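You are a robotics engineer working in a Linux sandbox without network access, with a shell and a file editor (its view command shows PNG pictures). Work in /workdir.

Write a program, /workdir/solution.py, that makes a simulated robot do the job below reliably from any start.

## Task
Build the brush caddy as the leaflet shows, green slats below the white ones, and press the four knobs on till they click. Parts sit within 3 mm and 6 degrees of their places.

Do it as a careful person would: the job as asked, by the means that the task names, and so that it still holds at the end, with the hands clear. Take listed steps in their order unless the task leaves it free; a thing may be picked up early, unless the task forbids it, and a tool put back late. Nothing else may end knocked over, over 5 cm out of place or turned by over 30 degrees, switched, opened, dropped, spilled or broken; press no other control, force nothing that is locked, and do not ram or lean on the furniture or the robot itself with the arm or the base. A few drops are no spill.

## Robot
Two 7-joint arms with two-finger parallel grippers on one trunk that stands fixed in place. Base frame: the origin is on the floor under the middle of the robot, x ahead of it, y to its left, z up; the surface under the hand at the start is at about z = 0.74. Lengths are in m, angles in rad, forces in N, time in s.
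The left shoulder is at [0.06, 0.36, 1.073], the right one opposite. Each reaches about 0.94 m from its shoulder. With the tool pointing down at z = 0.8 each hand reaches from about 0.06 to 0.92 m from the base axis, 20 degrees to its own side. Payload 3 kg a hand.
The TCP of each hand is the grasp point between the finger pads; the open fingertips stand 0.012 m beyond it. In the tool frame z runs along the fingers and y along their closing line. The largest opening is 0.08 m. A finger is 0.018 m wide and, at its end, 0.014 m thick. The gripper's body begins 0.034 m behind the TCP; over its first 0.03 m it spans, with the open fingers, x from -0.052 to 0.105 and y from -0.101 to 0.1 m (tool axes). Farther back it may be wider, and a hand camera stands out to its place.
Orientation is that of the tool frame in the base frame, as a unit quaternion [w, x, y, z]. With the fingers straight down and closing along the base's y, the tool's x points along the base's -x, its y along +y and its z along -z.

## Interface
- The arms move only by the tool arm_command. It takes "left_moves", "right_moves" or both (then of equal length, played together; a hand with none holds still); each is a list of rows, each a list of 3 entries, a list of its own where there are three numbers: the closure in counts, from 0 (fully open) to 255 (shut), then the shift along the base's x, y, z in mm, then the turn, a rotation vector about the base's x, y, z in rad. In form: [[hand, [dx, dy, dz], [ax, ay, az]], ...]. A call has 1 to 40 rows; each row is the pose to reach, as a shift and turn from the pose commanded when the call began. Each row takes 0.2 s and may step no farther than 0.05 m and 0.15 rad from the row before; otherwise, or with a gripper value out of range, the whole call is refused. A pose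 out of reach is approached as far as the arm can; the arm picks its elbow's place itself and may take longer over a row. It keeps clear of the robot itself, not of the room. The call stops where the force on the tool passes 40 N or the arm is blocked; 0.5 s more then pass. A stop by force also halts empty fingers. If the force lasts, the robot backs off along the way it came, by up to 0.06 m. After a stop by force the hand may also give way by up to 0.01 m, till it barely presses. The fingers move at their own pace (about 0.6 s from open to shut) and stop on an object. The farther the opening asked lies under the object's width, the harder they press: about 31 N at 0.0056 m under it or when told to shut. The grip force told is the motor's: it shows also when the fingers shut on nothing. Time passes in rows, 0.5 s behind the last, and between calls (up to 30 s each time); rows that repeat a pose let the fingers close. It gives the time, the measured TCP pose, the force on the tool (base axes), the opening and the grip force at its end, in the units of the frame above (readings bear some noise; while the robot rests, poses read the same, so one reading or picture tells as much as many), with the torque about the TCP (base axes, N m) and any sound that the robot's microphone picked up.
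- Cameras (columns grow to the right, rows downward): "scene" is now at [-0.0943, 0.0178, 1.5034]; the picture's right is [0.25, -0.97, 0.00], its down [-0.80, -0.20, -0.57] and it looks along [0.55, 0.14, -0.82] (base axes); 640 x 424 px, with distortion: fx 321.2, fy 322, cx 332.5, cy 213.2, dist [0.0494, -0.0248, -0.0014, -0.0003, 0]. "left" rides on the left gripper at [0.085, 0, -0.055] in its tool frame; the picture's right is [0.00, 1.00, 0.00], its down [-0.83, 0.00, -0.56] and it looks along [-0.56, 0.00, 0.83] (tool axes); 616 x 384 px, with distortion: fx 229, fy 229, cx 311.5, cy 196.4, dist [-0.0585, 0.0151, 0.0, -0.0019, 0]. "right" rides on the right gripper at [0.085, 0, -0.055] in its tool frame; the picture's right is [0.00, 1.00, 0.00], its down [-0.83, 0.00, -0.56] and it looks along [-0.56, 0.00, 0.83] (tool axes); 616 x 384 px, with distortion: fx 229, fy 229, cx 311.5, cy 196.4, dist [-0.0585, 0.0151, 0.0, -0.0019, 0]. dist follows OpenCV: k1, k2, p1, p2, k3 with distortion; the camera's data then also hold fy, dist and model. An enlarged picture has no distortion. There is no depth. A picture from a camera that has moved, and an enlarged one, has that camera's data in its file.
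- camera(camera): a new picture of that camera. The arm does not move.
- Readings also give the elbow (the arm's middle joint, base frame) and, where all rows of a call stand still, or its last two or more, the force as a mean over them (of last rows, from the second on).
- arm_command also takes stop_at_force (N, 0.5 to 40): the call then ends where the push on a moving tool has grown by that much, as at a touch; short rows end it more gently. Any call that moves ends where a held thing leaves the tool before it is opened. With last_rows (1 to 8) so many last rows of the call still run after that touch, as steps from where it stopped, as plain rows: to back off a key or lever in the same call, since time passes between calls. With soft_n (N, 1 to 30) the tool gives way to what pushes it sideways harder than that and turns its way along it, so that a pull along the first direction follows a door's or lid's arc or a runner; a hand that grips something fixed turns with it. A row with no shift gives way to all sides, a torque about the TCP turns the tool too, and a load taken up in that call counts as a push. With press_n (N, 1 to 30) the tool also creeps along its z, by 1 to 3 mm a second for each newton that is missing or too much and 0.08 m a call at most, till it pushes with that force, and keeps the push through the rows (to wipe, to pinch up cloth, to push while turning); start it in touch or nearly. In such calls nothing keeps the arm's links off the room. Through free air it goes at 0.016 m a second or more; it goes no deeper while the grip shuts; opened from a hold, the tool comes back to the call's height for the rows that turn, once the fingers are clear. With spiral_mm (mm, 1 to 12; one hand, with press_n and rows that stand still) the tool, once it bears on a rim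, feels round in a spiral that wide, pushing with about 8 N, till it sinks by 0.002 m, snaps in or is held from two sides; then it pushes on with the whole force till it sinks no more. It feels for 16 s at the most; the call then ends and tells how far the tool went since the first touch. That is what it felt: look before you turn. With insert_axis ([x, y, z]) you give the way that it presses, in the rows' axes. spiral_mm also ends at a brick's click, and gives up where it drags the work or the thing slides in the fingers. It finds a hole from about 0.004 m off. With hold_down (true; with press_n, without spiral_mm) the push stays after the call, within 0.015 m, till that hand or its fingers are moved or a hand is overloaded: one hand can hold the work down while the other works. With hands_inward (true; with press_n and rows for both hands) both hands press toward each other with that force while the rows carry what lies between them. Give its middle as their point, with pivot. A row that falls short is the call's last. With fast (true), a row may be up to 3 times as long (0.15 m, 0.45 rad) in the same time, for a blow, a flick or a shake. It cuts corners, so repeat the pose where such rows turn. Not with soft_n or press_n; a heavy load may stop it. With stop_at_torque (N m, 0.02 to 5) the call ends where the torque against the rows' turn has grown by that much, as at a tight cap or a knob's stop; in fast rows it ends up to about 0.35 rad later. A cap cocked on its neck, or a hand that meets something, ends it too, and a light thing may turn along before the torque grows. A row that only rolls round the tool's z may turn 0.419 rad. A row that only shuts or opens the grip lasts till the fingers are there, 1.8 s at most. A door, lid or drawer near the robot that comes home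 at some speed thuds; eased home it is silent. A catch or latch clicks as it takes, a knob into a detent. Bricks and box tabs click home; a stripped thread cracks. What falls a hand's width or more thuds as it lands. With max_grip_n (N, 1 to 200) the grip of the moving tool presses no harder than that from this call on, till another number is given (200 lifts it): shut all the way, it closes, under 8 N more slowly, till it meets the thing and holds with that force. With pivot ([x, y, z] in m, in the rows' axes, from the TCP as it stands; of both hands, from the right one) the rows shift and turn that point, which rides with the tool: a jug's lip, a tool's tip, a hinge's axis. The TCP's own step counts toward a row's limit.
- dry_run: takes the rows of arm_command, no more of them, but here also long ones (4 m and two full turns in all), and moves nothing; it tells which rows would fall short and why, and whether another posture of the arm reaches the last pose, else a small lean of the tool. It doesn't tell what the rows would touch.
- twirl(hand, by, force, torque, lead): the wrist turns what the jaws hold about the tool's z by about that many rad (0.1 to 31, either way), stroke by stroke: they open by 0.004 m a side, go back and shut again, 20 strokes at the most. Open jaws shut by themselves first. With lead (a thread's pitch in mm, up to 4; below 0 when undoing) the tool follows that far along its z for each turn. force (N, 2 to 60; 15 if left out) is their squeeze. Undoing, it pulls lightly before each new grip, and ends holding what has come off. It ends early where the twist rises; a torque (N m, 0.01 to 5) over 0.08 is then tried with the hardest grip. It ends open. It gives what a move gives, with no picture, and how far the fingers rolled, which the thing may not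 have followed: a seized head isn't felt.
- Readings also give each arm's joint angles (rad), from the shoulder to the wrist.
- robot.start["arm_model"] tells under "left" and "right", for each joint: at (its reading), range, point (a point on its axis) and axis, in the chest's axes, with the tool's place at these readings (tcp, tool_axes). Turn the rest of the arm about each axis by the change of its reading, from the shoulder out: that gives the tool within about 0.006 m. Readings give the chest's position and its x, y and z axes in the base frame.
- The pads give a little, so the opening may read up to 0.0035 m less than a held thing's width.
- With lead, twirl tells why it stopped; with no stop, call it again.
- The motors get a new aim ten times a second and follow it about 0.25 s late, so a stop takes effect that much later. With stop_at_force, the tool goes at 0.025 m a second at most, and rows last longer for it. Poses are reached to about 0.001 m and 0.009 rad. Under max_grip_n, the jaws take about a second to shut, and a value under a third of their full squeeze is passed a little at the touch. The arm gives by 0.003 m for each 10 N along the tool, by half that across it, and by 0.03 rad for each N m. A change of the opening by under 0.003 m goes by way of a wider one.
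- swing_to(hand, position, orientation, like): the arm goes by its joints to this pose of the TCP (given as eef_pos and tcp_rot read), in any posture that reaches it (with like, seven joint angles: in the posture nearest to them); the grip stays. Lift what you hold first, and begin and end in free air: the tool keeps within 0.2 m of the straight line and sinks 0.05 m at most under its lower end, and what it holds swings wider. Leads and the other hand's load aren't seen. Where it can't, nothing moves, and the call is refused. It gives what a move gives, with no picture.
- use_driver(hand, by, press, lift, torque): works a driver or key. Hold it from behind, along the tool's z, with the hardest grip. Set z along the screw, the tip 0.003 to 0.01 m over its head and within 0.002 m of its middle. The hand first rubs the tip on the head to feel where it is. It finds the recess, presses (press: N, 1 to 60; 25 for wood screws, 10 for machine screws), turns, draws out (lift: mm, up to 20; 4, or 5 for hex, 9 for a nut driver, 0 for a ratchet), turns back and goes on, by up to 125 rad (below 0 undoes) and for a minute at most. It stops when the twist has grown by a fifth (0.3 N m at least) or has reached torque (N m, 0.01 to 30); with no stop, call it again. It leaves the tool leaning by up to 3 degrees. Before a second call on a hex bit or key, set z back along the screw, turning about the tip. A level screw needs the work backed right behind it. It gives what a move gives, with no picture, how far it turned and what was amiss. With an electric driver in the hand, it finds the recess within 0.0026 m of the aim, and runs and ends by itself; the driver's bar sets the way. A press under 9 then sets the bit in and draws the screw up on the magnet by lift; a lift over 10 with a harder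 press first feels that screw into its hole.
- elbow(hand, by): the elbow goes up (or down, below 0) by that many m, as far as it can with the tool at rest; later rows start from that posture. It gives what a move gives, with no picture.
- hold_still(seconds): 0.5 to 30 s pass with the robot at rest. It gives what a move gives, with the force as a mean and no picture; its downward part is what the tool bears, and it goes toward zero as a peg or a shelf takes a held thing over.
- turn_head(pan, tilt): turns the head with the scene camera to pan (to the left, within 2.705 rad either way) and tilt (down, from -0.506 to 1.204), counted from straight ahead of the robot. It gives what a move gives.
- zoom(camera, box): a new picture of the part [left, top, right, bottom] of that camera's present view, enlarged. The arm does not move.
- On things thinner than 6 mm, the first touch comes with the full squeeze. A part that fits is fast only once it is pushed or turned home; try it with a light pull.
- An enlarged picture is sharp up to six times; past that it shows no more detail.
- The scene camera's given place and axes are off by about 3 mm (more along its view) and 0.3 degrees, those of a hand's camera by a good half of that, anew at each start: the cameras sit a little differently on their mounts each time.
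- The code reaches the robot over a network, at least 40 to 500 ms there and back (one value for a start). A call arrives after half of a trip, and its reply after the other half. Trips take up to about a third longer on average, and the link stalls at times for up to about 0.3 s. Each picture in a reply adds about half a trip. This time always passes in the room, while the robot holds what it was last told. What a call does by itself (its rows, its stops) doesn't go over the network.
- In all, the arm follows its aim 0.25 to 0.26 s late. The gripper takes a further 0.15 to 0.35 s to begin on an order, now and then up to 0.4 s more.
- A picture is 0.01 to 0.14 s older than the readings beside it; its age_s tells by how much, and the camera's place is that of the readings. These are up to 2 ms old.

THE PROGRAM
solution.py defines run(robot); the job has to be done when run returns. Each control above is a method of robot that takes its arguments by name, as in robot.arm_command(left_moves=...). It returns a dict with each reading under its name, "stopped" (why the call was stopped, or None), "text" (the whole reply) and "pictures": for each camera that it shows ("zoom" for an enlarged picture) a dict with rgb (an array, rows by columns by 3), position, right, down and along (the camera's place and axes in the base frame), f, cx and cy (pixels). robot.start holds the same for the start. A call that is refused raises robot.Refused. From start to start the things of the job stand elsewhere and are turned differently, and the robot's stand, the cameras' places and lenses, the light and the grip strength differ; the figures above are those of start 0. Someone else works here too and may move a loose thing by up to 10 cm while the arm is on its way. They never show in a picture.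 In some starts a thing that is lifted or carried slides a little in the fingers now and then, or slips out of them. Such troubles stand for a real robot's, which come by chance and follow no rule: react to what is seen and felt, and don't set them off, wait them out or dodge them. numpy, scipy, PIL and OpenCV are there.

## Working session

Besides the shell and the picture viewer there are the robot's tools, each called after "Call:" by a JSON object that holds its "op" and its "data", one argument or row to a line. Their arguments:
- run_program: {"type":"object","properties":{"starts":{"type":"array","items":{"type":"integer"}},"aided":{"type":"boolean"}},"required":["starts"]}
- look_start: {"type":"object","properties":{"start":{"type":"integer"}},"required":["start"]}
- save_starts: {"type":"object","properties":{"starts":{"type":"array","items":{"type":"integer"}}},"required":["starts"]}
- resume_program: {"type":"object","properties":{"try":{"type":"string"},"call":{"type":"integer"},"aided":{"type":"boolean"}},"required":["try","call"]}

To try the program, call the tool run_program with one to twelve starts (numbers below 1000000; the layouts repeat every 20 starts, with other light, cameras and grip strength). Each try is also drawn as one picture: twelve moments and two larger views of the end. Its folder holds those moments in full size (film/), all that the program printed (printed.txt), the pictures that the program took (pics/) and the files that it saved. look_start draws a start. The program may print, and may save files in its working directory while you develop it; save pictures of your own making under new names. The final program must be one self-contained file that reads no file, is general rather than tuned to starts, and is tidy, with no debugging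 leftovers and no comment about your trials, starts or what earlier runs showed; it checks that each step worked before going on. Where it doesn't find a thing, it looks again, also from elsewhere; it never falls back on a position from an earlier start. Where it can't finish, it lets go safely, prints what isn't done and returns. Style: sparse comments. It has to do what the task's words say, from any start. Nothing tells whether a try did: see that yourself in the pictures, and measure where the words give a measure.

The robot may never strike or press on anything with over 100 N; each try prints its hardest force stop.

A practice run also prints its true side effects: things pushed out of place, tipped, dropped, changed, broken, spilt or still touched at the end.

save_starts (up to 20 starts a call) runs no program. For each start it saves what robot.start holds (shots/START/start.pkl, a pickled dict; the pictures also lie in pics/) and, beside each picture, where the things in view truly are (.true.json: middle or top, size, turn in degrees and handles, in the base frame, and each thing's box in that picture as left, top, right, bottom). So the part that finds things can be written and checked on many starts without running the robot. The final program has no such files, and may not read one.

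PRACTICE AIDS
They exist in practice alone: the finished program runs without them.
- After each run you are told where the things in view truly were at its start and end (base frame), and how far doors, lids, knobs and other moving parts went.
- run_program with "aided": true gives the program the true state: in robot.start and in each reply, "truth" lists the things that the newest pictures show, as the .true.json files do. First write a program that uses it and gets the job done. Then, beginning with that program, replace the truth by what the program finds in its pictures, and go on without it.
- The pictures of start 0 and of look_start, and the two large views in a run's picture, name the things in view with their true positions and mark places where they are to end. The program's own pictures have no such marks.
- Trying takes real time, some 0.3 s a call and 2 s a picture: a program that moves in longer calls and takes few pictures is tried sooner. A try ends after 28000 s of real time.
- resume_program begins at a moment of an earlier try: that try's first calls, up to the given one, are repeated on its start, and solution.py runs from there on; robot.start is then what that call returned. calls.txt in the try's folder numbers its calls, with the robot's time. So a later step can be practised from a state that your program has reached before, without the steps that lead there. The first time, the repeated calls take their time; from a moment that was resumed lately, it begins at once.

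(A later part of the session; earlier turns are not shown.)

```bash
cd /workdir && cat src/60_plan.py src/65_drag.py
```

```text
# ---------------------------------------------------------------- grips and plans

SPARE = 3.5 * MM
BERTH = 18 * MM
NEVER = 1e6


class Grips:
    """All ways to hold a shape: tool frames in its frame. Grips of one kind differ only by a symmetry."""

    def __init__(self, shape, ways):
        T, width, cost = map(np.array, zip(*ways))
        n = len(shape.same)
        self.shape, self.ways, self.kinds = shape, ways, len(T)
        self.T = (shape.same[:, None] @ T).reshape(-1, 4, 4)
        self.width, self.cost = np.tile(width * MM, n), np.tile(cost, n).astype(float)
        self.kind = np.tile(np.arange(len(T)), n)
        self.give = np.zeros(len(self.T))

    @staticmethod
    def fitting(shape, ways):
        return Grips(shape, [w for w in ways if gripper(w[1] * MM + 2 * SPARE).at(w[0]).gap(shape.hull) > 2 * MM])

    def besides(self, T):
        """These grips with, as the first, one that a hand already has."""
        grips = Grips(self.shape, [(T, self.width[self.nearest(T)] / MM, 0), *self.ways])
        grips.give[grips.kind == 0] = 1.5 * MM
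        return grips

    def nearest(self, T):
        return (np.abs(self.T - T)[:, :3] * [1, 1, 1, 20]).sum((1, 2)).argmin()

    def beside(self, k, others):
        """Clearance between a hand at grip k and a second one that comes to one of the other grips."""
        backs = frame([[0, 0, 0], [0, 0, -0.03]])
        first = Boxes.join([gripper(self.width[k] + 2 * SPARE).at(self.T[k] @ back) for back in backs])
        gap = np.zeros(len(others))
        for w in np.unique(self.width[others]):
            some = self.width[others] == w
            gap[some] = gripper(w + 2 * SPARE).at(self.T[others[some]] @ backs[:, None]).gap(first, 0.015).min(0)
        return gap


def way(basis, x, z, lean, width, cost):
    """A grip from above, closing along y, in the given basis of the part's frame."""
    return basis @ frame([x * MM, 0, z * MM]) @ turn(Y, lean) @ frame(R=DOWN), width, cost + (lean / 25) ** 2


def tips(lean):
    return 12 * np.cos(lean * DEG) + 7 * abs(np.sin(lean * DEG)) + 1.8


def board_grips(shape, basis, reach, height, pitch):
    offsets = np.linspace(-reach, reach, 2 * round(reach / pitch) + 1)
    ways = [way(basis, x, height / 2 - 4, lean, 12, (x / 35) ** 2) for x in offsets for lean in range(-30, 31, 10)]
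    ways += [way(basis, s * (reach + out), height / 2 - 7, s * lean, 12, out / 2)
             for s in (-1, 1) for out in (4, 10) for lean in (0, 15, 40, 50, 60, 68) if out < lean]
    ways += [way(basis, s * (reach + 6), height / 2 - 4, s * lean, 12, (reach / 35) ** 2 + 2) for s in (-1, 1) for lean in (-15, 0)]
    ways += [way(basis @ turn(X, 90), x, tips(lean) - 6, lean, height, (x / 55) ** 2)
             for x in offsets for lean in range(-40, 41, 10)]
    return Grips.fitting(shape, ways)


def post_grips():
    ways = [way(turn(Z, yaw), 0, 35.5, lean, 30, 0) for yaw in range(0, 360, 90) for lean in range(-30, 31, 15)]
    ways += [way(turn(Z, yaw), 0, z, lean, 30, cost - (lean / 25) ** 2) for yaw in range(0, 360, 90) for z in (30, 10)
             for lean, cost in ((45, 4), (-45, 4), (60, 5), (-60, 5), (90, 3), (-90, 3))]
    return Grips.fitting(POST, ways)


def handle_grips():
    ways = [way(np.eye(4), x, 146, lean, 12, (x / 12) ** 2) for x in range(-30, 31, 15) for lean in range(-30, 31, 15)]
    ways += [way(turn(X, side), x, 0, lean, 16.5, 3) for side in (90, -90) for x in (-22, 0, 22) for lean in (-20, 0, 20)]
    return Grips.fitting(HANDLE, [(shifted(T, 143.7 * MM * Z - T[:3, 2] * 8 * MM) if w != 12 else T, w, c) for T, w, c in ways])


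GRIPS = {POST: post_grips(), HANDLE: handle_grips(), RAIL: board_grips(RAIL, turn(X, 90), 60, 30, 10),
         LONG: board_grips(LONG, np.eye(4), 64, 35, 11), SHORT: board_grips(SHORT, np.eye(4), 31, 35, 10),
         KNOB: Grips(KNOB, [way(np.eye(4), 0, tips(lean) - 9, lean, 24, 0) for lean in range(-42, 43, 14)])}


class Slot:
    """A part's place in the floor's frame. entry: how far it slides in; slack: how far it may slide by itself."""

    def __init__(self, shape, colour, place, yaw, entry, slack):
        self.shape, self.colour, self.thing = shape, colour, None
        self.T = frame(np.array(place) * MM) @ turn(Z, yaw)
        self.entry, self.slack = entry * MM, slack * MM

    def holds(self, thing, floor):
        misses = [apart(floor.T @ self.T, T) for T in thing.T @ thing.shape.same]
        return (thing.shape, thing.colour) == (self.shape, self.colour) and any(d < 2.5 * MM and a < 8 * DEG for d, a in misses)

    def __str__(self):
        return str(Thing(self.shape, self.colour, None))


def leaflet_steps():
    corners = [(-PEG_X, -PEG_Y, 0), (PEG_X, -PEG_Y, 90), (PEG_X, PEG_Y, 180), (-PEG_X, PEG_Y, 270)]

    def slats(colour, z):
        return [Slot(shape, colour, (s * x, s * y, z), yaw, POST_TOP - z + 21, POST_TOP - z - 8)
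                for shape, x, y, yaw in ((LONG, 0, PEG_Y, 0), (SHORT, PEG_X, 0, 90)) for s in (-1, 1)]

    return [[Slot(POST, "wood", (x, y, DECK + 42.5), yaw, 106, 12) for x, y, yaw in corners],
            slats("green", DECK + 21), slats("white", DECK + 63),
            [Slot(HANDLE, "wood", (0, 0, 1.5), 0, POST_TOP, 1)],
            [Slot(RAIL, "green", (s * PEG_X, 0, POST_TOP + 6), 90, 21, 3) for s in (-1, 1)],
            [Slot(KNOB, "white", (x, y, POST_TOP + 21.2), 0, 9, 0) for x, y, _ in corners]]


def tight(gap, least, ample):
    return np.where(gap < least, NEVER, 3 * ramp(gap, ample, least) ** 2)


def obstacles(things, without=()):
    return Boxes.join([hulls(things, without), BASES])


def clearance(tools, opening, room):
    """Free distance round the hand at each pose, the body being given a wider berth than the fingers."""
    body = Boxes.join([WRIST, LENS]).grown(2 * MM).at(tools)
    jaws = fingers(opening).at(tools)
    gap = np.minimum(body.gap(room, 0.01), jaws.gap(room, 0.01))
    gap = np.minimum(gap, body.lowest() - TABLE)
    return np.where(jaws.lowest() < TABLE + 0.8 * MM, -1, gap)


def strain(arm, tools, room):
    """What it costs an arm to be at each pose."""
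    if not len(tools):
        return np.zeros(0)
    q, play = arm.solve(tools)
    across = tools[:, 1, 3] * -np.sign(arm.points[0, 1])
    return tight(play, 0.1, 0.4) + tight(limb_room(arm.limbs(q), room), 0, 0.02) + 4 * ramp(across, 0.15, 0.5)


def access(grips, T, room, spare):
    """What it costs to come to each grip on a part at T from straight above."""
    tools = T @ grips.T
    cost = grips.cost + NEVER * (tools[:, 2, 2] > -0.3)
    for w in np.unique(grips.width):
        some = np.flatnonzero((grips.width == w) & (cost < NEVER))
        if len(some):
            column = shifted(tools[some], np.array([0, 0.02, 0.05, 0.1])[:, None, None] * Z)
            cost[some] += tight(clearance(column, w + 2 * spare, room).min(0) + grips.give[some], 1.2 * MM, 8 * MM)
    return cost


def reached(arms, cost, tools, room, rise):
    some = np.flatnonzero(cost < NEVER)
    out = {h: cost.copy() for h in HANDS}
    for h in HANDS:
        out[h][some] += np.maximum(*(strain(arms[h], shifted(tools[some], Z * up), room) for up in (0, rise)))
    return out


def covers(upper, thing):
    gaps = thing.shape.hull.at(shifted(thing.T, np.outer((0, 0.01, 0.02, 0.04), Z))).gap(upper.hull())
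    return upper is not thing and upper.shape in GRIPS and gaps.min() < min(gaps[0], 0) - 4 * MM


def pick_costs(arms, thing, things):
    """For each hand, the cost of taking the thing by each grip."""
    grips, room = GRIPS[thing.shape], obstacles(things, [thing])
    pinned = any(covers(t, thing) for t in things)
    return reached(arms, access(grips, thing.T, room, SPARE) + NEVER * pinned, thing.T @ grips.T, room, 0.1)


class Seating:
    """The cost of putting a part into a slot by each grip, and how far above its seat it is then let go."""

    def __init__(self, arms, grips, slot, floor, things, doubt):
        self.grips, self.slot, room = grips, slot, obstacles(things)
        shorts = np.array([s for s in (0, 3, 6, 10, 14, 19, 24, 32, 42, 52) if s * MM <= slot.slack]) * MM
        costs = np.array([access(self.grips, shifted(floor.T @ slot.T, s * Z), room, 3 * MM) + s / (8 * MM) for s in shorts])
        self.short = shorts[costs.argmin(0)]
        tools = floor.T @ slot.T @ self.grips.T
        self.cost = {h: c + doubt(h, tools) for h, c in reached(arms, costs.min(0), tools, room, slot.entry + 0.03).items()}
        self.ends = {h: c.reshape(-1, self.grips.kinds).min(0)[self.grips.kind] for h, c in self.cost.items()}

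    def grip_like(self, hand, k):
        return np.where(self.grips.kind == self.grips.kind[k], self.cost[hand], np.inf).argmin()


def meeting(arms, shape, held, things, hazard=None):
    """For pairs of grips, one for each hand: the cost of passing the part between them, and its pose then."""
    left, right = held["left"], held["right"]
    middle = (left + right)[:, :3, 3] / 2
    across = unit((left - right)[:, :3, 3] - 0.2 * (left - right)[:, :3, 2])
    ahead = unit(np.cross((left + right)[:, :3, 2] + 0.01 * left[:, :3, 0], across))
    basis = inv(frame(middle, np.stack([ahead, across, np.cross(ahead, across)], -1)))
    spots = itertools.product((0.28, 0.35, 0.42, 0.5), (-0.2, -0.1, 0, 0.1, 0.2), (0.9, 0.95, 1.0)) if hazard else [(0.42, 0, 1.0)]
    grid = np.array([(*p, yaw, pitch) for p in spots for yaw in (-20, 0, 20) for pitch in (0, 20, 40)])
    T = frame(grid[:, :3], Rotation.from_euler("ZY", grid[:, 3:], degrees=True).as_matrix())[:, None] @ basis
    room = obstacles(things)
    cost = np.abs(grid[:, 3:]).sum(1) / 80 + (grid[:, 2] - 0.9) * 8 + np.abs(grid[:, 1]) * 2 + (6 * hazard(grid) if hazard else 0)
    cost = cost[:, None] + tight(shape.hull.at(T).gap(room), 0.025, 0.03)
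    limbs = {}
    for back, h in itertools.product((0.09, 0), HANDS):
        tools = (T @ held[h] @ frame([0, 0, -back])).reshape(-1, 4, 4)
        more = tight(gripper(0.05).at(tools).gap(room), 0.025, 0.03) + strain(arms[h], tools, room) / 2
        cost += more.reshape(cost.shape)
        limbs[h] = arms[h].limbs(arms[h].solve(tools)[0])
    cost += tight(limb_gap(*limbs.values()), 0.01, 0.05).reshape(cost.shape)
    return cost.min(0), T[cost.argmin(0), np.arange(len(left))]


def passes(arms, grips, hand, starts, ends, things, many):
    """The likeliest passes from this hand to the other: their costs and the two grips."""
    usable, pairs = np.flatnonzero(ends < NEVER / 2), []
    for k in np.argsort(starts)[:30]:
        if starts[k] < NEVER / 2 and len(usable):
            cost = starts[k] + ends[usable] + tight(grips.beside(k, usable) + grips.give[k], 4 * MM, 12 * MM) + 6
            cost += 3 * ramp(grips.T[usable, :3, 2] @ grips.T[k, :3, 2], 0, -1)
            pairs += [(cost[j], k, usable[j]) for j in np.argsort(cost)[:many] if cost[j] < NEVER / 2]
    if not pairs:
        return []
    cost, k, j = map(np.array, zip(*sorted(pairs)[:80]))
    cost += meeting(arms, grips.shape, {hand: grips.T[k], OTHER[hand]: grips.T[j]}, things)[0]
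    return sorted(p for p in zip(cost, k, j) if p[0] < NEVER / 2)


def relay(arms, grips, hand, starts, ends, things, depth):
    """The cheapest way from a grip of this hand to one that seats the part: its cost and each hand with its grip."""
    other = OTHER[hand]
    k = (starts + ends[hand]).argmin()
    best = starts[k] + ends[hand][k], [(hand, k)]
    if depth and best[0] > starts.min() + ends[other].min() + 8:
        for cost, k, j in passes(arms, grips, hand, starts, ends[other], things, 8)[:1]:
            best = min(best, (cost, [(hand, k), (other, j)]))
    if depth > 1 and best[0] > NEVER / 2 > ends[hand].min():
        first = {}
        for cost, k, j in passes(arms, grips, hand, starts, grips.cost / 8, things, 40):
            first.setdefault(j, (cost, k))
        middle = np.array([first.get(j, (NEVER,))[0] for j in range(len(starts))])
        for cost, j, last in passes(arms, grips, other, middle, ends[hand], things, 8)[:1]:
            best = cost, [(hand, first[j][1]), (other, j), (hand, last)]
    return best


def cheapest(arms, grips, starts, seatings, things):
    """Of all ways from the given starts (thing, hand, cost by grip) into a slot: (cost, chain, thing, seating) or None."""
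    bounds = [(costs.min() + min(e.min() for e in seating.ends.values()), thing, hand, costs, seating)
              for thing, hand, costs in starts for seating in seatings]
    best = None
    for depth in (1, 2):
        for bound, thing, hand, costs, seating in sorted(bounds, key=lambda b: b[0]):
            if bound < (best[0] - 2 if best else NEVER / 2):
                cost, chain = relay(arms, grips, hand, costs, seating.ends, [t for t in things if t is not thing], depth)
                if cost < (best[0] if best else NEVER / 2):
                    best = cost, chain, thing, seating
        if best:
            return best
    return None


# ---------------------------------------------------------------- sliding a part out of a tight spot

PRESSING = 0.02


def outline_of(P):
    return cv2.convexHull(P[:, :2].astype(np.float32))[:, 0].astype(float)


def inward(outline, P):
    """How far points lie within a convex outline, seen from above."""
    edge, to = unit(np.roll(outline, -1, 0) - outline), P[..., None, :2] - outline
    return (edge[:, 0] * to[..., 1] - edge[:, 1] * to[..., 0]).min(-1)


def level_frame(thing):
    """A level frame on top of a thing, with x along its length."""
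    length = thing.T[:3, 2 if thing.shape is POST and abs(thing.T[2, 2]) < 0.7 else 0]
    top = thing.hull().corners()[0, :, 2].max()
    return frame([*thing.centre()[:2], top], rot(Z * np.arctan2(length[1], length[0])))


def touches(shape):
    """Ways to set the fingertips on a part: tool frames in its level frame, with their costs."""
    reach = 0.55 * shape.radius
    ways = [(turn(Z, yaw), x, lean, cost) for x in (0, -reach, reach) for yaw, cost in
            ((90, 0), (270, 0), (45, 4), (135, 4), (225, 4), (315, 4), (0, 5), (180, 5)) for lean in (0, -15, 15, -28, 28, -42, 42, -53, 53)]
    tools = [shifted(way(basis, 0, tips(lean) - 1.8, lean, 0, 0)[0], x * X) for basis, x, lean, _ in ways]
    return np.array(tools), np.array([cost + 2 * abs(x) / reach + (lean / 25) ** 2 for _, x, lean, cost in ways])


def strokes(racked):
    steps = np.arange(1, 25)[:, None]
    if racked:
        return nudge(np.array([steps * [s * 2 * MM, 0, 0, 0, 0, 0] for s in (-1, 1)]))
    ways = [(np.cos(a) * 0.01, np.sin(a) * 0.01, 0, 0, 0, spin * DEG) for a in np.arange(16) * np.pi / 8 for spin in (0, -4, 4)]
    return nudge(np.array([steps * w for w in ways + [(0, 0, 0, 0, 0, s * 4 * DEG) for s in (-1, 1)]]))


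class Slide:
    """Searches for a few straight strokes, with the fingertips on top of a part, after which it can be taken."""

    def __init__(self, arms, thing, things, outline, coming=()):
        self.arms, self.thing, self.outline = arms, thing, outline
        self.start = level_frame(thing)
        self.part = inv(self.start) @ thing.T
        self.rack = rack_of(thing, things)
        self.room = obstacles(things, [thing])
        self.later = obstacles([*things, *coming], [thing])
        self.walls = obstacles(things, [thing, self.rack])
        floor = next(t for t in things if t.shape is FLOOR)
        deck, pegs = outline_of(floor.hull().corners()[0]), Boxes(floor.hull().frames[1:], FLOOR.hull.half[1:])
        if inward(deck, thing.centre()) > 0 and thing.hull().lowest() > TABLE + 9 * MM:
            self.outline, self.walls = deck, Boxes.join([obstacles(things, [thing, floor]), pegs])
        self.least = min(4 * MM, thing.hull().gap(self.walls) - 0.5 * MM)
        self.touches, self.effort = touches(thing.shape)
        self.strokes = strokes(self.rack)
        grips = GRIPS[thing.shape]
        usable = np.flatnonzero(access(grips, thing.T, Boxes.spans(), SPARE) < NEVER / 2)
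        if self.rack:
            usable = usable[np.abs(grips.T[usable, 0, 3]) > 0.6 * thing.shape.radius]
        else:
            usable = usable[np.linspace(0, len(usable) - 1, 40).astype(int)]
        self.grips, self.opening = self.part @ grips.T[usable], np.median(grips.width[usable]) + 2 * SPARE

    def handy(self, L):
        """Up to a dozen ways (hand, touch, cost) to bear on the part there."""
        column = shifted(L @ self.touches, np.array([0, 0.03, 0.08])[:, None, None] * Z)
        cost = self.effort + tight(clearance(column, PRESSING, self.room).min(0), 2 * MM, 8 * MM)
        costs = reached(self.arms, cost, L @ self.touches, self.room, 0.08)
        best = np.minimum(*costs.values())
        order = [k for k in np.argsort(best) if best[k] < NEVER / 2]
        return [(min(HANDS, key=lambda h: costs[h][k]), k, best[k]) for k in order[:6] + order[6::len(order) // 6 + 1]]

    def onward(self, cost, L, legs):
        """Where one more stroke can bring the part."""
        ways, path = self.handy(L), L @ self.strokes
        if not ways:
            return
        free = self.thing.shape.hull.at(path @ self.part).gap(self.walls, 0.005) > self.least
        free &= inward(self.outline, path[..., :3, 3]) > min(0.01, inward(self.outline, L[:3, 3]))
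        if self.rack:
            free &= np.abs(apply(inv(self.rack.T), path[..., :3, 3])[..., 1]) < 0.0235
        free = np.logical_and.accumulate(free, 1)
        roomy = np.zeros(free.shape + (len(ways),), bool)
        roomy[free] = clearance(path[free][:, None] @ self.touches[[k for _, k, _ in ways]], PRESSING, self.room) > 2 * MM
        effort = np.where(np.logical_and.accumulate(roomy, 1), [c for _, _, c in ways], NEVER)
        for i, j in np.argwhere(effort.min(2) < NEVER):
            hand, k, more = ways[effort[i, j].argmin()]
            far, angle = apart(L, path[i, j])
            last = j + 1 == free.shape[1] or effort[i, j + 1].min() >= NEVER
            yield cost + 4 + more / 2 + far / 0.025 + angle * 3, path[i, j], legs + [(hand, self.touches[k], path[i, j])], last or j % 6 == 5

    def takeable(self, nodes):
        """Those of the places where some grip has room, the best first."""
        places = np.array([L for _, L, _, _ in nodes])
        gaps = clearance(shifted(places[:, None] @ self.grips, np.array([0, 0.04])[:, None, None, None] * Z), self.opening, self.later).min(0)
        cost = [n[0] for n in nodes] + tight(gaps.max(1), 2 * MM, 10 * MM) * 2 + 6 * ramp((gaps > 6 * MM).sum(1), 6, 0)
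        return [(cost[k], *nodes[k][1:3]) for k in np.argsort(cost) if cost[k] < NEVER / 2]

    def search(self, works):
        """The cost and the strokes (hand, touch, level frame reached) to a pose that works, or None."""
        def cell(L, size):
            return tuple(np.r_[L[:2, 3] / size, L[:2, 0] * 0.05 / size].round())

        fringe, tried, spread = [(0, self.start, [])], set(), set()
        for _ in range(1 if self.rack else 3):
            nodes = sorted((n for node in fringe for n in self.onward(*node)), key=lambda n: n[0])
            fresh = [n for n in nodes if (key := cell(n[1], 0.002 if self.rack else 0.012)) not in tried and not tried.add(key)]
            for k in range(0, len(fresh), 400):
                for cost, L, legs in self.takeable(fresh[k:k + 400])[:24:3]:
                    reach = [strain(self.arms[hand], (goal @ touch)[None], self.room) for hand, touch, goal in legs]
                    if np.max(reach) < NEVER / 2 and works(L @ self.part):
                        return cost, legs
            fringe = [n[:3] for n in nodes if n[3] and (key := cell(n[1], 0.03)) not in spread and not spread.add(key)][:50]
        return None
```

```bash
cd /workdir && sed -n 1,400p src/70_job.py
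```

```text
# ---------------------------------------------------------------- moving about

PARKED = {h: frame([0.28, 0.56 * SIDE[h], 1.12], DOWN) for h in HANDS}
CRUISE = TABLE + 0.095
RING = np.array([(x * 0.2, y * 0.165, 0) for x in (-1, 0, 1) for y in (-1, 0, 1) if x or y])


def look_pose(P, far, yaw, elevation):
    """The tool's pose that has its camera look at a point from that far, in that direction (degrees)."""
    lens = turn(Z, yaw) @ turn(Y, elevation - np.arcsin(CAMERA[2, 2]) / DEG) @ frame(R=DOWN @ CAMERA[:3, :3])
    return shifted(lens, P - far * lens[:3, 2]) @ inv(CAMERA)


def around(things, margin):
    return hulls(things).grown(margin).corners().reshape(-1, 3)


def bearing(v):
    return np.arctan2(v[1], v[0]) / DEG


class Mover:
    """Moves the hands, and what they hold, among the known things."""

    def __init__(self, robot):
        self.rig = Rig(robot)
        self.arms, self.things, self.lost, self.held = self.rig.arms, [], [], {}
        self.floor = self.outline = None

    def carry(self, stopped=None):
        for hand, (thing, G) in self.held.items():
            thing.T = self.rig.pose(hand) @ G
            if self.rig.width(hand) < 5 * MM or "left the tool" in (stopped or ""):
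                self.held.clear()
                self.lose(thing)
                raise Trouble(f"the {thing} slipped out of the {hand} hand")

    def lose(self, thing):
        self.things.remove(thing)
        self.lost.append(thing)

    def unheld(self):
        return [t for t in self.things if all(t is not held for held, _ in self.held.values())]

    def body(self, hand):
        load = [thing.shape.hull.at(G) for h, (thing, G) in self.held.items() if h == hand]
        return Boxes.join([gripper(self.rig.width(hand)), *load])

    def free(self, hand, path):
        """Free distance round the hand and its load at each pose."""
        other, load = OTHER[hand], [thing for h, (thing, _) in self.held.items() if h == hand]
        room = Boxes.join([hulls(self.things, load), BASES.grown(-BERTH), gripper(self.rig.width(other)).at(self.rig.pose(other))])
        body = self.body(hand).at(path)
        return np.minimum(body.gap(room), body.lowest() - TABLE)

    def clear_of(self, hand, T, least=0.0, way=Z):
        """The nearest pose from T along that way, at least that far, with free room all round."""
        column = shifted(T, (least + np.arange(0, 0.2, 0.005))[:, None] * way)
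        return column[np.argmax(self.free(hand, column) > BERTH)]

    def margins(self, hand, postures):
        """The tool's poses, and the room to spare round the hand, the forearm and between the arms."""
        path, limbs = self.arms[hand].forward(postures)[0], self.arms[hand].limbs(postures)
        return path, np.stack([self.free(hand, path) - BERTH + 3 * MM, limb_room(limbs, obstacles(self.things)),
                               limb_gap(limbs, self.rig.limbs(OTHER[hand]))], 1)

    def hazard(self, P):
        """How much a part at these points hangs over the caddy or beyond the work area."""
        beside = (np.abs((P[..., :2] - self.floor.T[:2, 3]) @ self.floor.T[:2, :2]) - FLOOR.hull.half[0, :2]).max(-1)
        return ramp(beside, 0.07, 0) + ramp(inward(self.outline, P), 0.02, -0.04)

    def waypoints(self, hand, ends):
        outward = SIDE[hand] * Y
        stops = [*ends, PARKED[hand], *(frame([x, y * SIDE[hand], 1.1], rot(Z * yaw * SIDE[hand]) @ DOWN)
                                        for x, y in ((0.45, 0.05), (0.5, 0.4)) for yaw in (-2, -0.5, 1))]
        for T in ends:
            stops += [shifted(T, d) for d in (*np.outer((0.04, 0.08, 0.13, 0.19, 0.27), Z), -0.07 * T[:3, 2],
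                                              0.07 * (Z - T[:3, 2]), 0.12 * outward, 0.12 * (outward + Z))]
            if hand in self.held:
                middle = (T @ self.held[hand][1])[:3, 3] * [1, 1, 0] + self.body(hand).at(T).lowest() * Z
                stops += [shifted(T, P + up * Z - middle) for P in apply(self.floor.T, RING) for up in (0.125, 0.185)]
        return np.array(stops)

    def tolls(self, hand, postures):
        """What the swing from each posture to each other one costs: its time, and carrying a load where it should not be."""
        times = 1.2 + 1.6 * np.abs(postures[:, None] - postures).max(2)
        if hand not in self.held:
            return times
        ways = np.linspace(postures[:, None], postures[None], 9)
        P = (self.arms[hand].forward(ways.reshape(-1, 7))[0] @ self.held[hand][1])[:, :2, 3].reshape(ways.shape[:3] + (2,))
        return times + 60 * (np.linalg.norm(P[1:] - P[:-1], axis=3) * self.hazard((P[1:] + P[:-1]) / 2)).sum(0)

    def route(self, hand, goal):
        """The best chain of free swings (pose, posture) to the goal, or None."""
        ends = np.array([self.rig.pose(hand), goal])
        stops = self.waypoints(hand, ends)
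        postures, play = self.arms[hand].solve(stops)
        postures[0], play[0] = self.rig.posture(hand), 1
        spare = self.margins(hand, postures)[1]
        least = np.minimum(spare[:2].min(0) - [2 * MM, 5 * MM, 5 * MM], 0)
        usable = (play > 0.05) & (spare >= least).all(1)
        if not usable[1] or (spare[1] < [-4 * MM, -0.01, -0.01]).any():
            return None

        def passable(i, j):
            path, spare = self.margins(hand, between(postures[i], postures[j], 0.03))
            P, chord = path[:, :3, 3], unit((stops[j] - stops[i])[:3, 3])
            afield = np.linalg.norm(P[:, None, :2] - ends[:, :2, 3], axis=2).min(1) > 0.04
            return ((spare >= least).all() and np.linalg.norm(P - P[0] - np.outer((P - P[0]) @ chord, chord), axis=1).max() < 0.16
                    and P[:, 2].min() > P[[0, -1], 2].min() - 0.03 and (self.body(hand).at(path).lowest()[afield] > CRUISE).all())

        stops, postures = stops[usable], postures[usable]
        tolls, good = self.tolls(hand, postures), set()
        while (before := dijkstra(tolls, indices=0, return_predecessors=True)[1])[1] >= 0:
            chain = [1]
            while chain[0]:
                chain.insert(0, before[chain[0]])
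            for leg in zip(chain, chain[1:]):
                if leg not in good and not passable(*leg):
                    tolls[leg] = np.inf
                    break
                good.add(leg)
            else:
                return [(stops[k], postures[k]) for k in chain[1:]]
        return None

    def travel(self, hand, goal, may_ask=True):
        far, angle = apart(self.rig.pose(hand), goal)
        if far < 0.01 and angle < 0.05:
            return
        self.back_off(hand)
        legs = self.route(hand, goal)
        if not legs and may_ask and OTHER[hand] not in self.held:
            self.travel(OTHER[hand], PARKED[OTHER[hand]], False)
            legs = self.route(hand, goal)
        if not legs:
            raise Trouble(f"the {hand} hand has no free way")
        for T, posture in legs:
            stopped = self.rig.swing(hand, T, posture)
            self.carry(stopped)
            far, angle = apart(self.rig.pose(hand), T)
            note("  swing", hand, T[:3, 3], "off", far / MM, angle / DEG, "dq", np.abs(posture - self.rig.posture(hand)).max())
            if stopped or far > 0.012 or angle > 0.08:
                raise Trouble(f"the {hand} hand did not get through")

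    def ease(self, hand, goal, way=Z, pace=4 * MM, guard=6, tip=np.zeros(3)):
        """A slow move onto a line along that way and on to the goal; tells whether it got there untouched."""
        now = self.rig.pose(hand)
        if apart(now, goal)[1] < 0.7 * DEG:
            goal = frame(goal[:3, 3] + (goal - now)[:3, :3] @ tip, now[:3, :3])
        onto = shifted(goal, way * ((now - goal)[:3, 3] @ way))
        path = np.concatenate([line(now, onto, pace)[:-1], line(onto, goal, pace)])
        stopped = self.rig.follow(hand, path, soft_n=30, stop_at_force=guard)
        self.carry(stopped)
        return not stopped

    def back_off(self, hand, least=0.0, way=Z):
        T = self.rig.pose(hand)
        if least or self.free(hand, T) < BERTH - 4 * MM:
            if not self.ease(hand, self.clear_of(hand, T, least, way), way, 5 * MM, 12):
                raise Trouble(f"the {hand} hand caught on something")

    def park(self, hand):
        self.travel(hand, PARKED[hand])

    def picture(self, hand, points=None):
        view = self.rig.picture(hand, points)
        self.carry()
        return view

    def glance(self, hand, points, far, yaws, elevation, subject=()):
        """A picture of the points from about one of these directions; None if the hand gets to no such place."""
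        P, other = (points.min(0) + points.max(0)) / 2, OTHER[hand]
        grid = np.array(list(itertools.product(yaws, range(-45, 46, 15), range(-30, 31, 15), (1, 1.3))))
        grid = grid[(elevation + grid[:, 2] > 10) & (elevation + grid[:, 2] < 100)]
        tools = np.array([look_pose(P, far * more, yaw + aside, elevation + up) for yaw, aside, up, more in grid])
        cost = (np.linalg.norm(grid[:, 1:3], axis=1) / 10 + grid[:, 3] * 5 + tight(self.free(hand, tools), 0.025, 0.03)
                + strain(self.arms[hand], tools, obstacles(self.things)))
        cost += tight(limb_gap(self.arms[hand].limbs(self.arms[hand].solve(tools)[0]), self.rig.limbs(other)), 0.03, 0.08)
        screen = Boxes.join([hulls(self.things, subject), gripper(self.rig.width(other)).at(self.rig.pose(other))])
        for k in np.flatnonzero(cost < NEVER / 2) if subject else ():
            cost[k] += 12 * screen.hide(points, (tools[k] @ CAMERA)[:3, 3]).mean()
        self.back_off(hand)
        for k in np.argsort(cost)[:8]:
            if cost[k] < NEVER / 2 and self.route(hand, tools[k]):
                self.travel(hand, tools[k])
                return self.picture(hand, points)
        return None


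# ---------------------------------------------------------------- keeping track of things

SURE = 0.6
CLEARLY = 0.15


def lacking(things, wanted=SETTING + PARTS):
    counts = [(s, c, n - sum((t.shape, t.colour) == (s, c) for t in things)) for s, c, n in wanted]
    return [entry for entry in counts if entry[2] > 0]


def is_lacking(thing, things):
    return any((thing.shape, thing.colour) == entry[:2] for entry in lacking(things))


class Watcher(Mover):
    """Finds the things and keeps their places up to date."""

    def __init__(self, robot):
        super().__init__(robot)
        self.steps, self.surveys = leaflet_steps(), 0

    def caddy(self):
        return [self.floor, *(slot.thing for step in self.steps for slot in step if slot.thing)]

    def loose(self):
        return [t for t in self.things if t.shape in GRIPS and t not in self.caddy()]

    def open_slots(self):
        """The empty slots of the first step that is not complete."""
        return next(filter(None, ([slot for slot in step if not slot.thing] for step in self.steps)), [])

    def survey(self):
        """Pictures of the whole table from well above it, each time from other places."""
        views, aside = [], 0.04 * np.sin(self.surveys * np.array([2.4, 1.3]))
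        self.surveys += 1
        for hand in HANDS:
            self.park(OTHER[hand])
            for x, y in np.array([(0.36, 0.42), (0.62, 0.42), (0.62, 0.14), (0.36, 0.14)]) + aside:
                self.travel(hand, look_pose(np.array([x, y * SIDE[hand], 1.17]), 0, 0, 78))
                views.append(self.picture(hand))
        return views

    def inspect(self, P):
        """Closer pictures of the table round a point."""
        hand = HANDS[int(P[1] < 0)]
        self.park(OTHER[hand])
        points = np.r_[P[:2], TABLE + 0.03] + CORNERS * [0.13, 0.13, 0.03]
        views = [self.glance(hand, points, 0.27, [yaw * SIDE[hand]], elevation) for yaw, elevation in ((-150, 70), (-50, 60), (50, 70))]
        return [view for view in views if view]

    def prepare(self):
        overview = self.survey()
        self.things = identify(overview, SETTING + PARTS, [])
        note("found", len(self.things), min([t.fit for t in self.things], default=0))
        if lacking(self.things, SETTING):
            overview += self.survey()
            self.things = identify(overview, SETTING + PARTS, [])
        self.floor = next((t for t in self.things if t.shape is FLOOR), None)
        if not self.floor:
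            raise Trouble("the caddy's floor is not in sight")
        self.outline = outline_of(around(self.things, 0))
        views = []
        for hand in HANDS[::-1]:
            self.park(OTHER[hand])
            for far, yaw, elevation in ((0.36, 30, 85), (0.19, 10, 60), (0.19, -170, 60), (0.36, -150, 85)):
                views.append(self.glance(hand, around([self.floor], 0.005), far, [yaw * SIDE[hand]], elevation))
        calibrate([v for v in views if v], self.floor, self.things, self.rig.mounts)
        note("calibrated", [bool(v) for v in views], *(delta(np.eye(4), self.rig.mounts[h]) for h in HANDS))
        self.review(overview)
        return True

    def review(self, views):
        """Checks where the loose things are, and searches for those that are elsewhere."""
        doubtful = []
        for thing in [t for t in self.things if t.shape is not HOLDER and t not in self.caddy()]:
            start = thing.T
            thing.fit = settle_on(nearest(views, thing.centre()), thing, self.things, (3, 2, 1.5), 0.005)
            if thing.fit < 0.3 and thing.shape is LEAFLET:
                thing.T = start
            elif thing.fit < SURE and thing.shape is not LEAFLET:
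                note("  doubtful", thing, thing.centre(), thing.fit)
                doubtful.append(thing)
        self.search(views, doubtful)
        self.lost = [t for t in self.lost if is_lacking(t, self.things)]
        note("  missing", [(s.name, c, n) for s, c, n in lacking(self.things)])
        for slot, thing in itertools.product(self.open_slots(), self.loose()):
            if slot.shape is not KNOB and slot.holds(thing, self.floor):
                note("  adopted", thing)
                slot.thing, thing.T = thing, self.floor.T @ slot.T

    def search(self, views, doubtful):
        """Looks closely at one likely place after another till all things are surely known."""
        sure, visited = [t for t in self.things if t not in doubtful], []
        places = [t.centre() for t in self.lost + doubtful if t.shape in GRIPS]
        while lacking(sure):
            if places:
                visited.append(places[0])
                views = views + self.inspect(places[0])
                for shape, colour, _ in lacking(sure, PARTS):
                    sure += hunt(nearest(views, np.r_[places[0][:2], TABLE + 0.03]), shape, colour, sure)
            found = identify(views, lacking(sure), sure) if lacking(sure) else []
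            sure += [t for t in found if t.fit > SURE or t.shape not in GRIPS]
            note("  found", places[:1], *(f"{t} {t.centre().round(3)} {t.T[2, :3].round(2)} {t.fit:.2f};" for t in {*sure, *found} if t not in self.things))
            self.things = list(sure)
            for thing in sorted(found + doubtful, key=lambda t: -t.fit):
                if thing not in sure and thing.fit > 0.3 and is_lacking(thing, self.things) and not clash(thing, self.things):
                    self.things.append(thing)
            scan = Scan(views)
            scan.explain(self.things)
            places += [t.centre() for t in self.things if t not in sure]
            for _, colour, _ in lacking(self.things, PARTS):
                places += [P for P in scan.traces(colour) if inward(self.outline, P) > -0.15] + [self.floor.centre()]
            places = [P for P in places if all(np.linalg.norm((P - Q)[:2]) > 0.07 for Q in visited)]
            if not places or len(visited) > 6 or not lacking(sure, PARTS):
                return

    def spot(self, hand, thing, margin=0.01):
        """Fits a loose thing to a close view."""
        views, start = [self.picture(hand, around([thing], margin))], thing.T
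        loose = np.array([0.005, 0.005, 0, 0, 0, 0.2 * (thing.shape is not KNOB)])
        tries = [(start, TIGHT, 0)] + [(start @ turn(Z, yaw), WIDE, 0.02) for yaw in range(0, 360, 90 if thing.shape is POST else 360)]
        share = best_fit(views, thing, self.things, np.eye(3), loose, tries)
        fit = settle_on(views, thing, self.things, TIGHT[1:], 0.002)
        note("  spot", thing, share, fit, delta(start, thing.T))
        if fit < 0.35 and (share < 0.55 or fit < 0.05):  # in the hand's shadow white looks grey
            self.lose(thing)
            raise Trouble(f"the {thing} is not where it was")

    def move_caddy(self, T):
        change = T @ inv(self.floor.T)
        for thing in self.caddy():
            thing.T = change @ thing.T

    def caddy_fit(self, views, T, reaches=WIDE):
        self.move_caddy(T)
        refine(views, self.caddy(), self.things, np.eye(3), np.array([0.003, 0.003, 0, 0, 0, 0.02]) * reaches[0] / 4, reaches)
        edges, colour = support(views, self.caddy(), self.things, np.eye(3), FLAT)
        note("  caddy", delta(T, self.floor.T), edges, colour)
        return edges, self.floor.T

    def track_caddy(self, view):
        start = self.floor.T
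        if self.caddy_fit([view], start)[0] < 0.35 and self.caddy_fit([view], start, (10, 7, *WIDE))[0] < 0.25:
            self.move_caddy(start)
            raise Trouble("the caddy is not where it was")

    def find_caddy(self, views):
        scan, start = Scan(views), self.floor.T
        fits = [self.caddy_fit(nearest(views, self.floor.centre()), start)]
        for guess in scan.candidates(FLOOR, "wood", [], 3) if fits[0][0] < 0.45 else ():
            T = min(guess.T @ FLOOR.same, key=lambda T: apart(T, start)[1])
            fits.append(self.caddy_fit(nearest(views, guess.centre()), T, (10, 7, *WIDE)))
        edges, T = max(fits, key=lambda fit: fit[0])
        self.move_caddy(T)
        if edges < 0.25:
            raise Trouble("the caddy is not in sight")

    def register(self, view):
        """Corrects the place of a view's camera so that it sees the caddy where that is known to be."""
        known = self.floor.T
        refine([view], self.caddy(), self.things, np.eye(3), np.array([0.002, 0.002, 0.001, 0.003, 0.003, 0.005]))
        note("  register", delta(known, self.floor.T))
        view.told = known @ inv(self.floor.T) @ view.told
        self.move_caddy(known)

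    def gauge(self, views, hand, thorough=False):
        """How the part seems to be held, and how much better that fits the pictures than the way it was taken."""
        (thing, before), tool = self.held[hand], self.rig.pose(hand)
        seen, turning = Thing(thing.shape, thing.colour.replace("white", "shade"), thing.T), thing.shape is not KNOB
        things = [seen, *self.unheld()]
        steady = share = best_fit(views, seen, things, tool[:3, :3], np.array([0.4, 0.4, 0.4, 3, 3, 3]) * MM, [(tool @ before, TIGHT[1:], 0)])
        if thorough or steady < 0.85:
            slips = itertools.product((0, -6, 6), [0], (0, -5, 6, 12, 18), [0], (0, -140, 140, -280, 280)[:5 if turning else 1], [0])
            tries = [(tool @ nudge(np.array(d) * MM) @ before, WIDE, 0.04 * any(d)) for d in slips]
            loose = np.array([4, 0.6, 4, 5 * turning, 80 * turning, 5 * turning]) * MM
            share = best_fit(views, seen, things, tool[:3, :3], loose, [(tool @ before, TIGHT, 0), *tries])
        note("  held", len(views), delta(np.eye(4), inv(tool) @ seen.T @ inv(before)), steady, share, "SLID" * int(share > steady + 0.15))
        if share < 0.4:
            raise Trouble(f"the {thing} does not show in the {hand} hand")
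        return (inv(tool) @ seen.T, share - steady) if share > 0.55 else (before, 0)

    def regauge(self, views, hand, thorough=False):
        G, gain = self.gauge(views, hand, thorough)
        if thorough or gain > CLEARLY:
            self.held[hand] = self.held[hand][0], G
        self.carry()


# ---------------------------------------------------------------- handling parts

WIGGLES = np.array([(2.2, 0.9), (-2.2, 2.2), (3.5, -2.8)]) * MM


class Handler(Watcher):
    def close_on(self, hand, thing, grip, width):
        self.rig.jaws(hand, 0)
        off = inv(self.rig.pose(hand)) @ thing.T @ grip
        note("  closed", self.rig.width(hand) / MM, self.rig.force(hand), delta(np.eye(4), off))
        if not -4.5 * MM < self.rig.width(hand) - width < 2 * MM:
            self.rig.jaws(hand, width + 2 * SPARE)
            raise Trouble(f"the grip on the {thing} failed")
        self.held[hand] = thing, nudge(np.r_[off[:3, 3] * [1, 0, 1], rotvec(off[:3, :3]) * Y]) @ inv(grip)

    def let_go(self, hand, way=Z):
        del self.held[hand]
        self.rig.jaws(hand, self.rig.width(hand) + 7 * MM)
        self.back_off(hand, 0.035, way)
```

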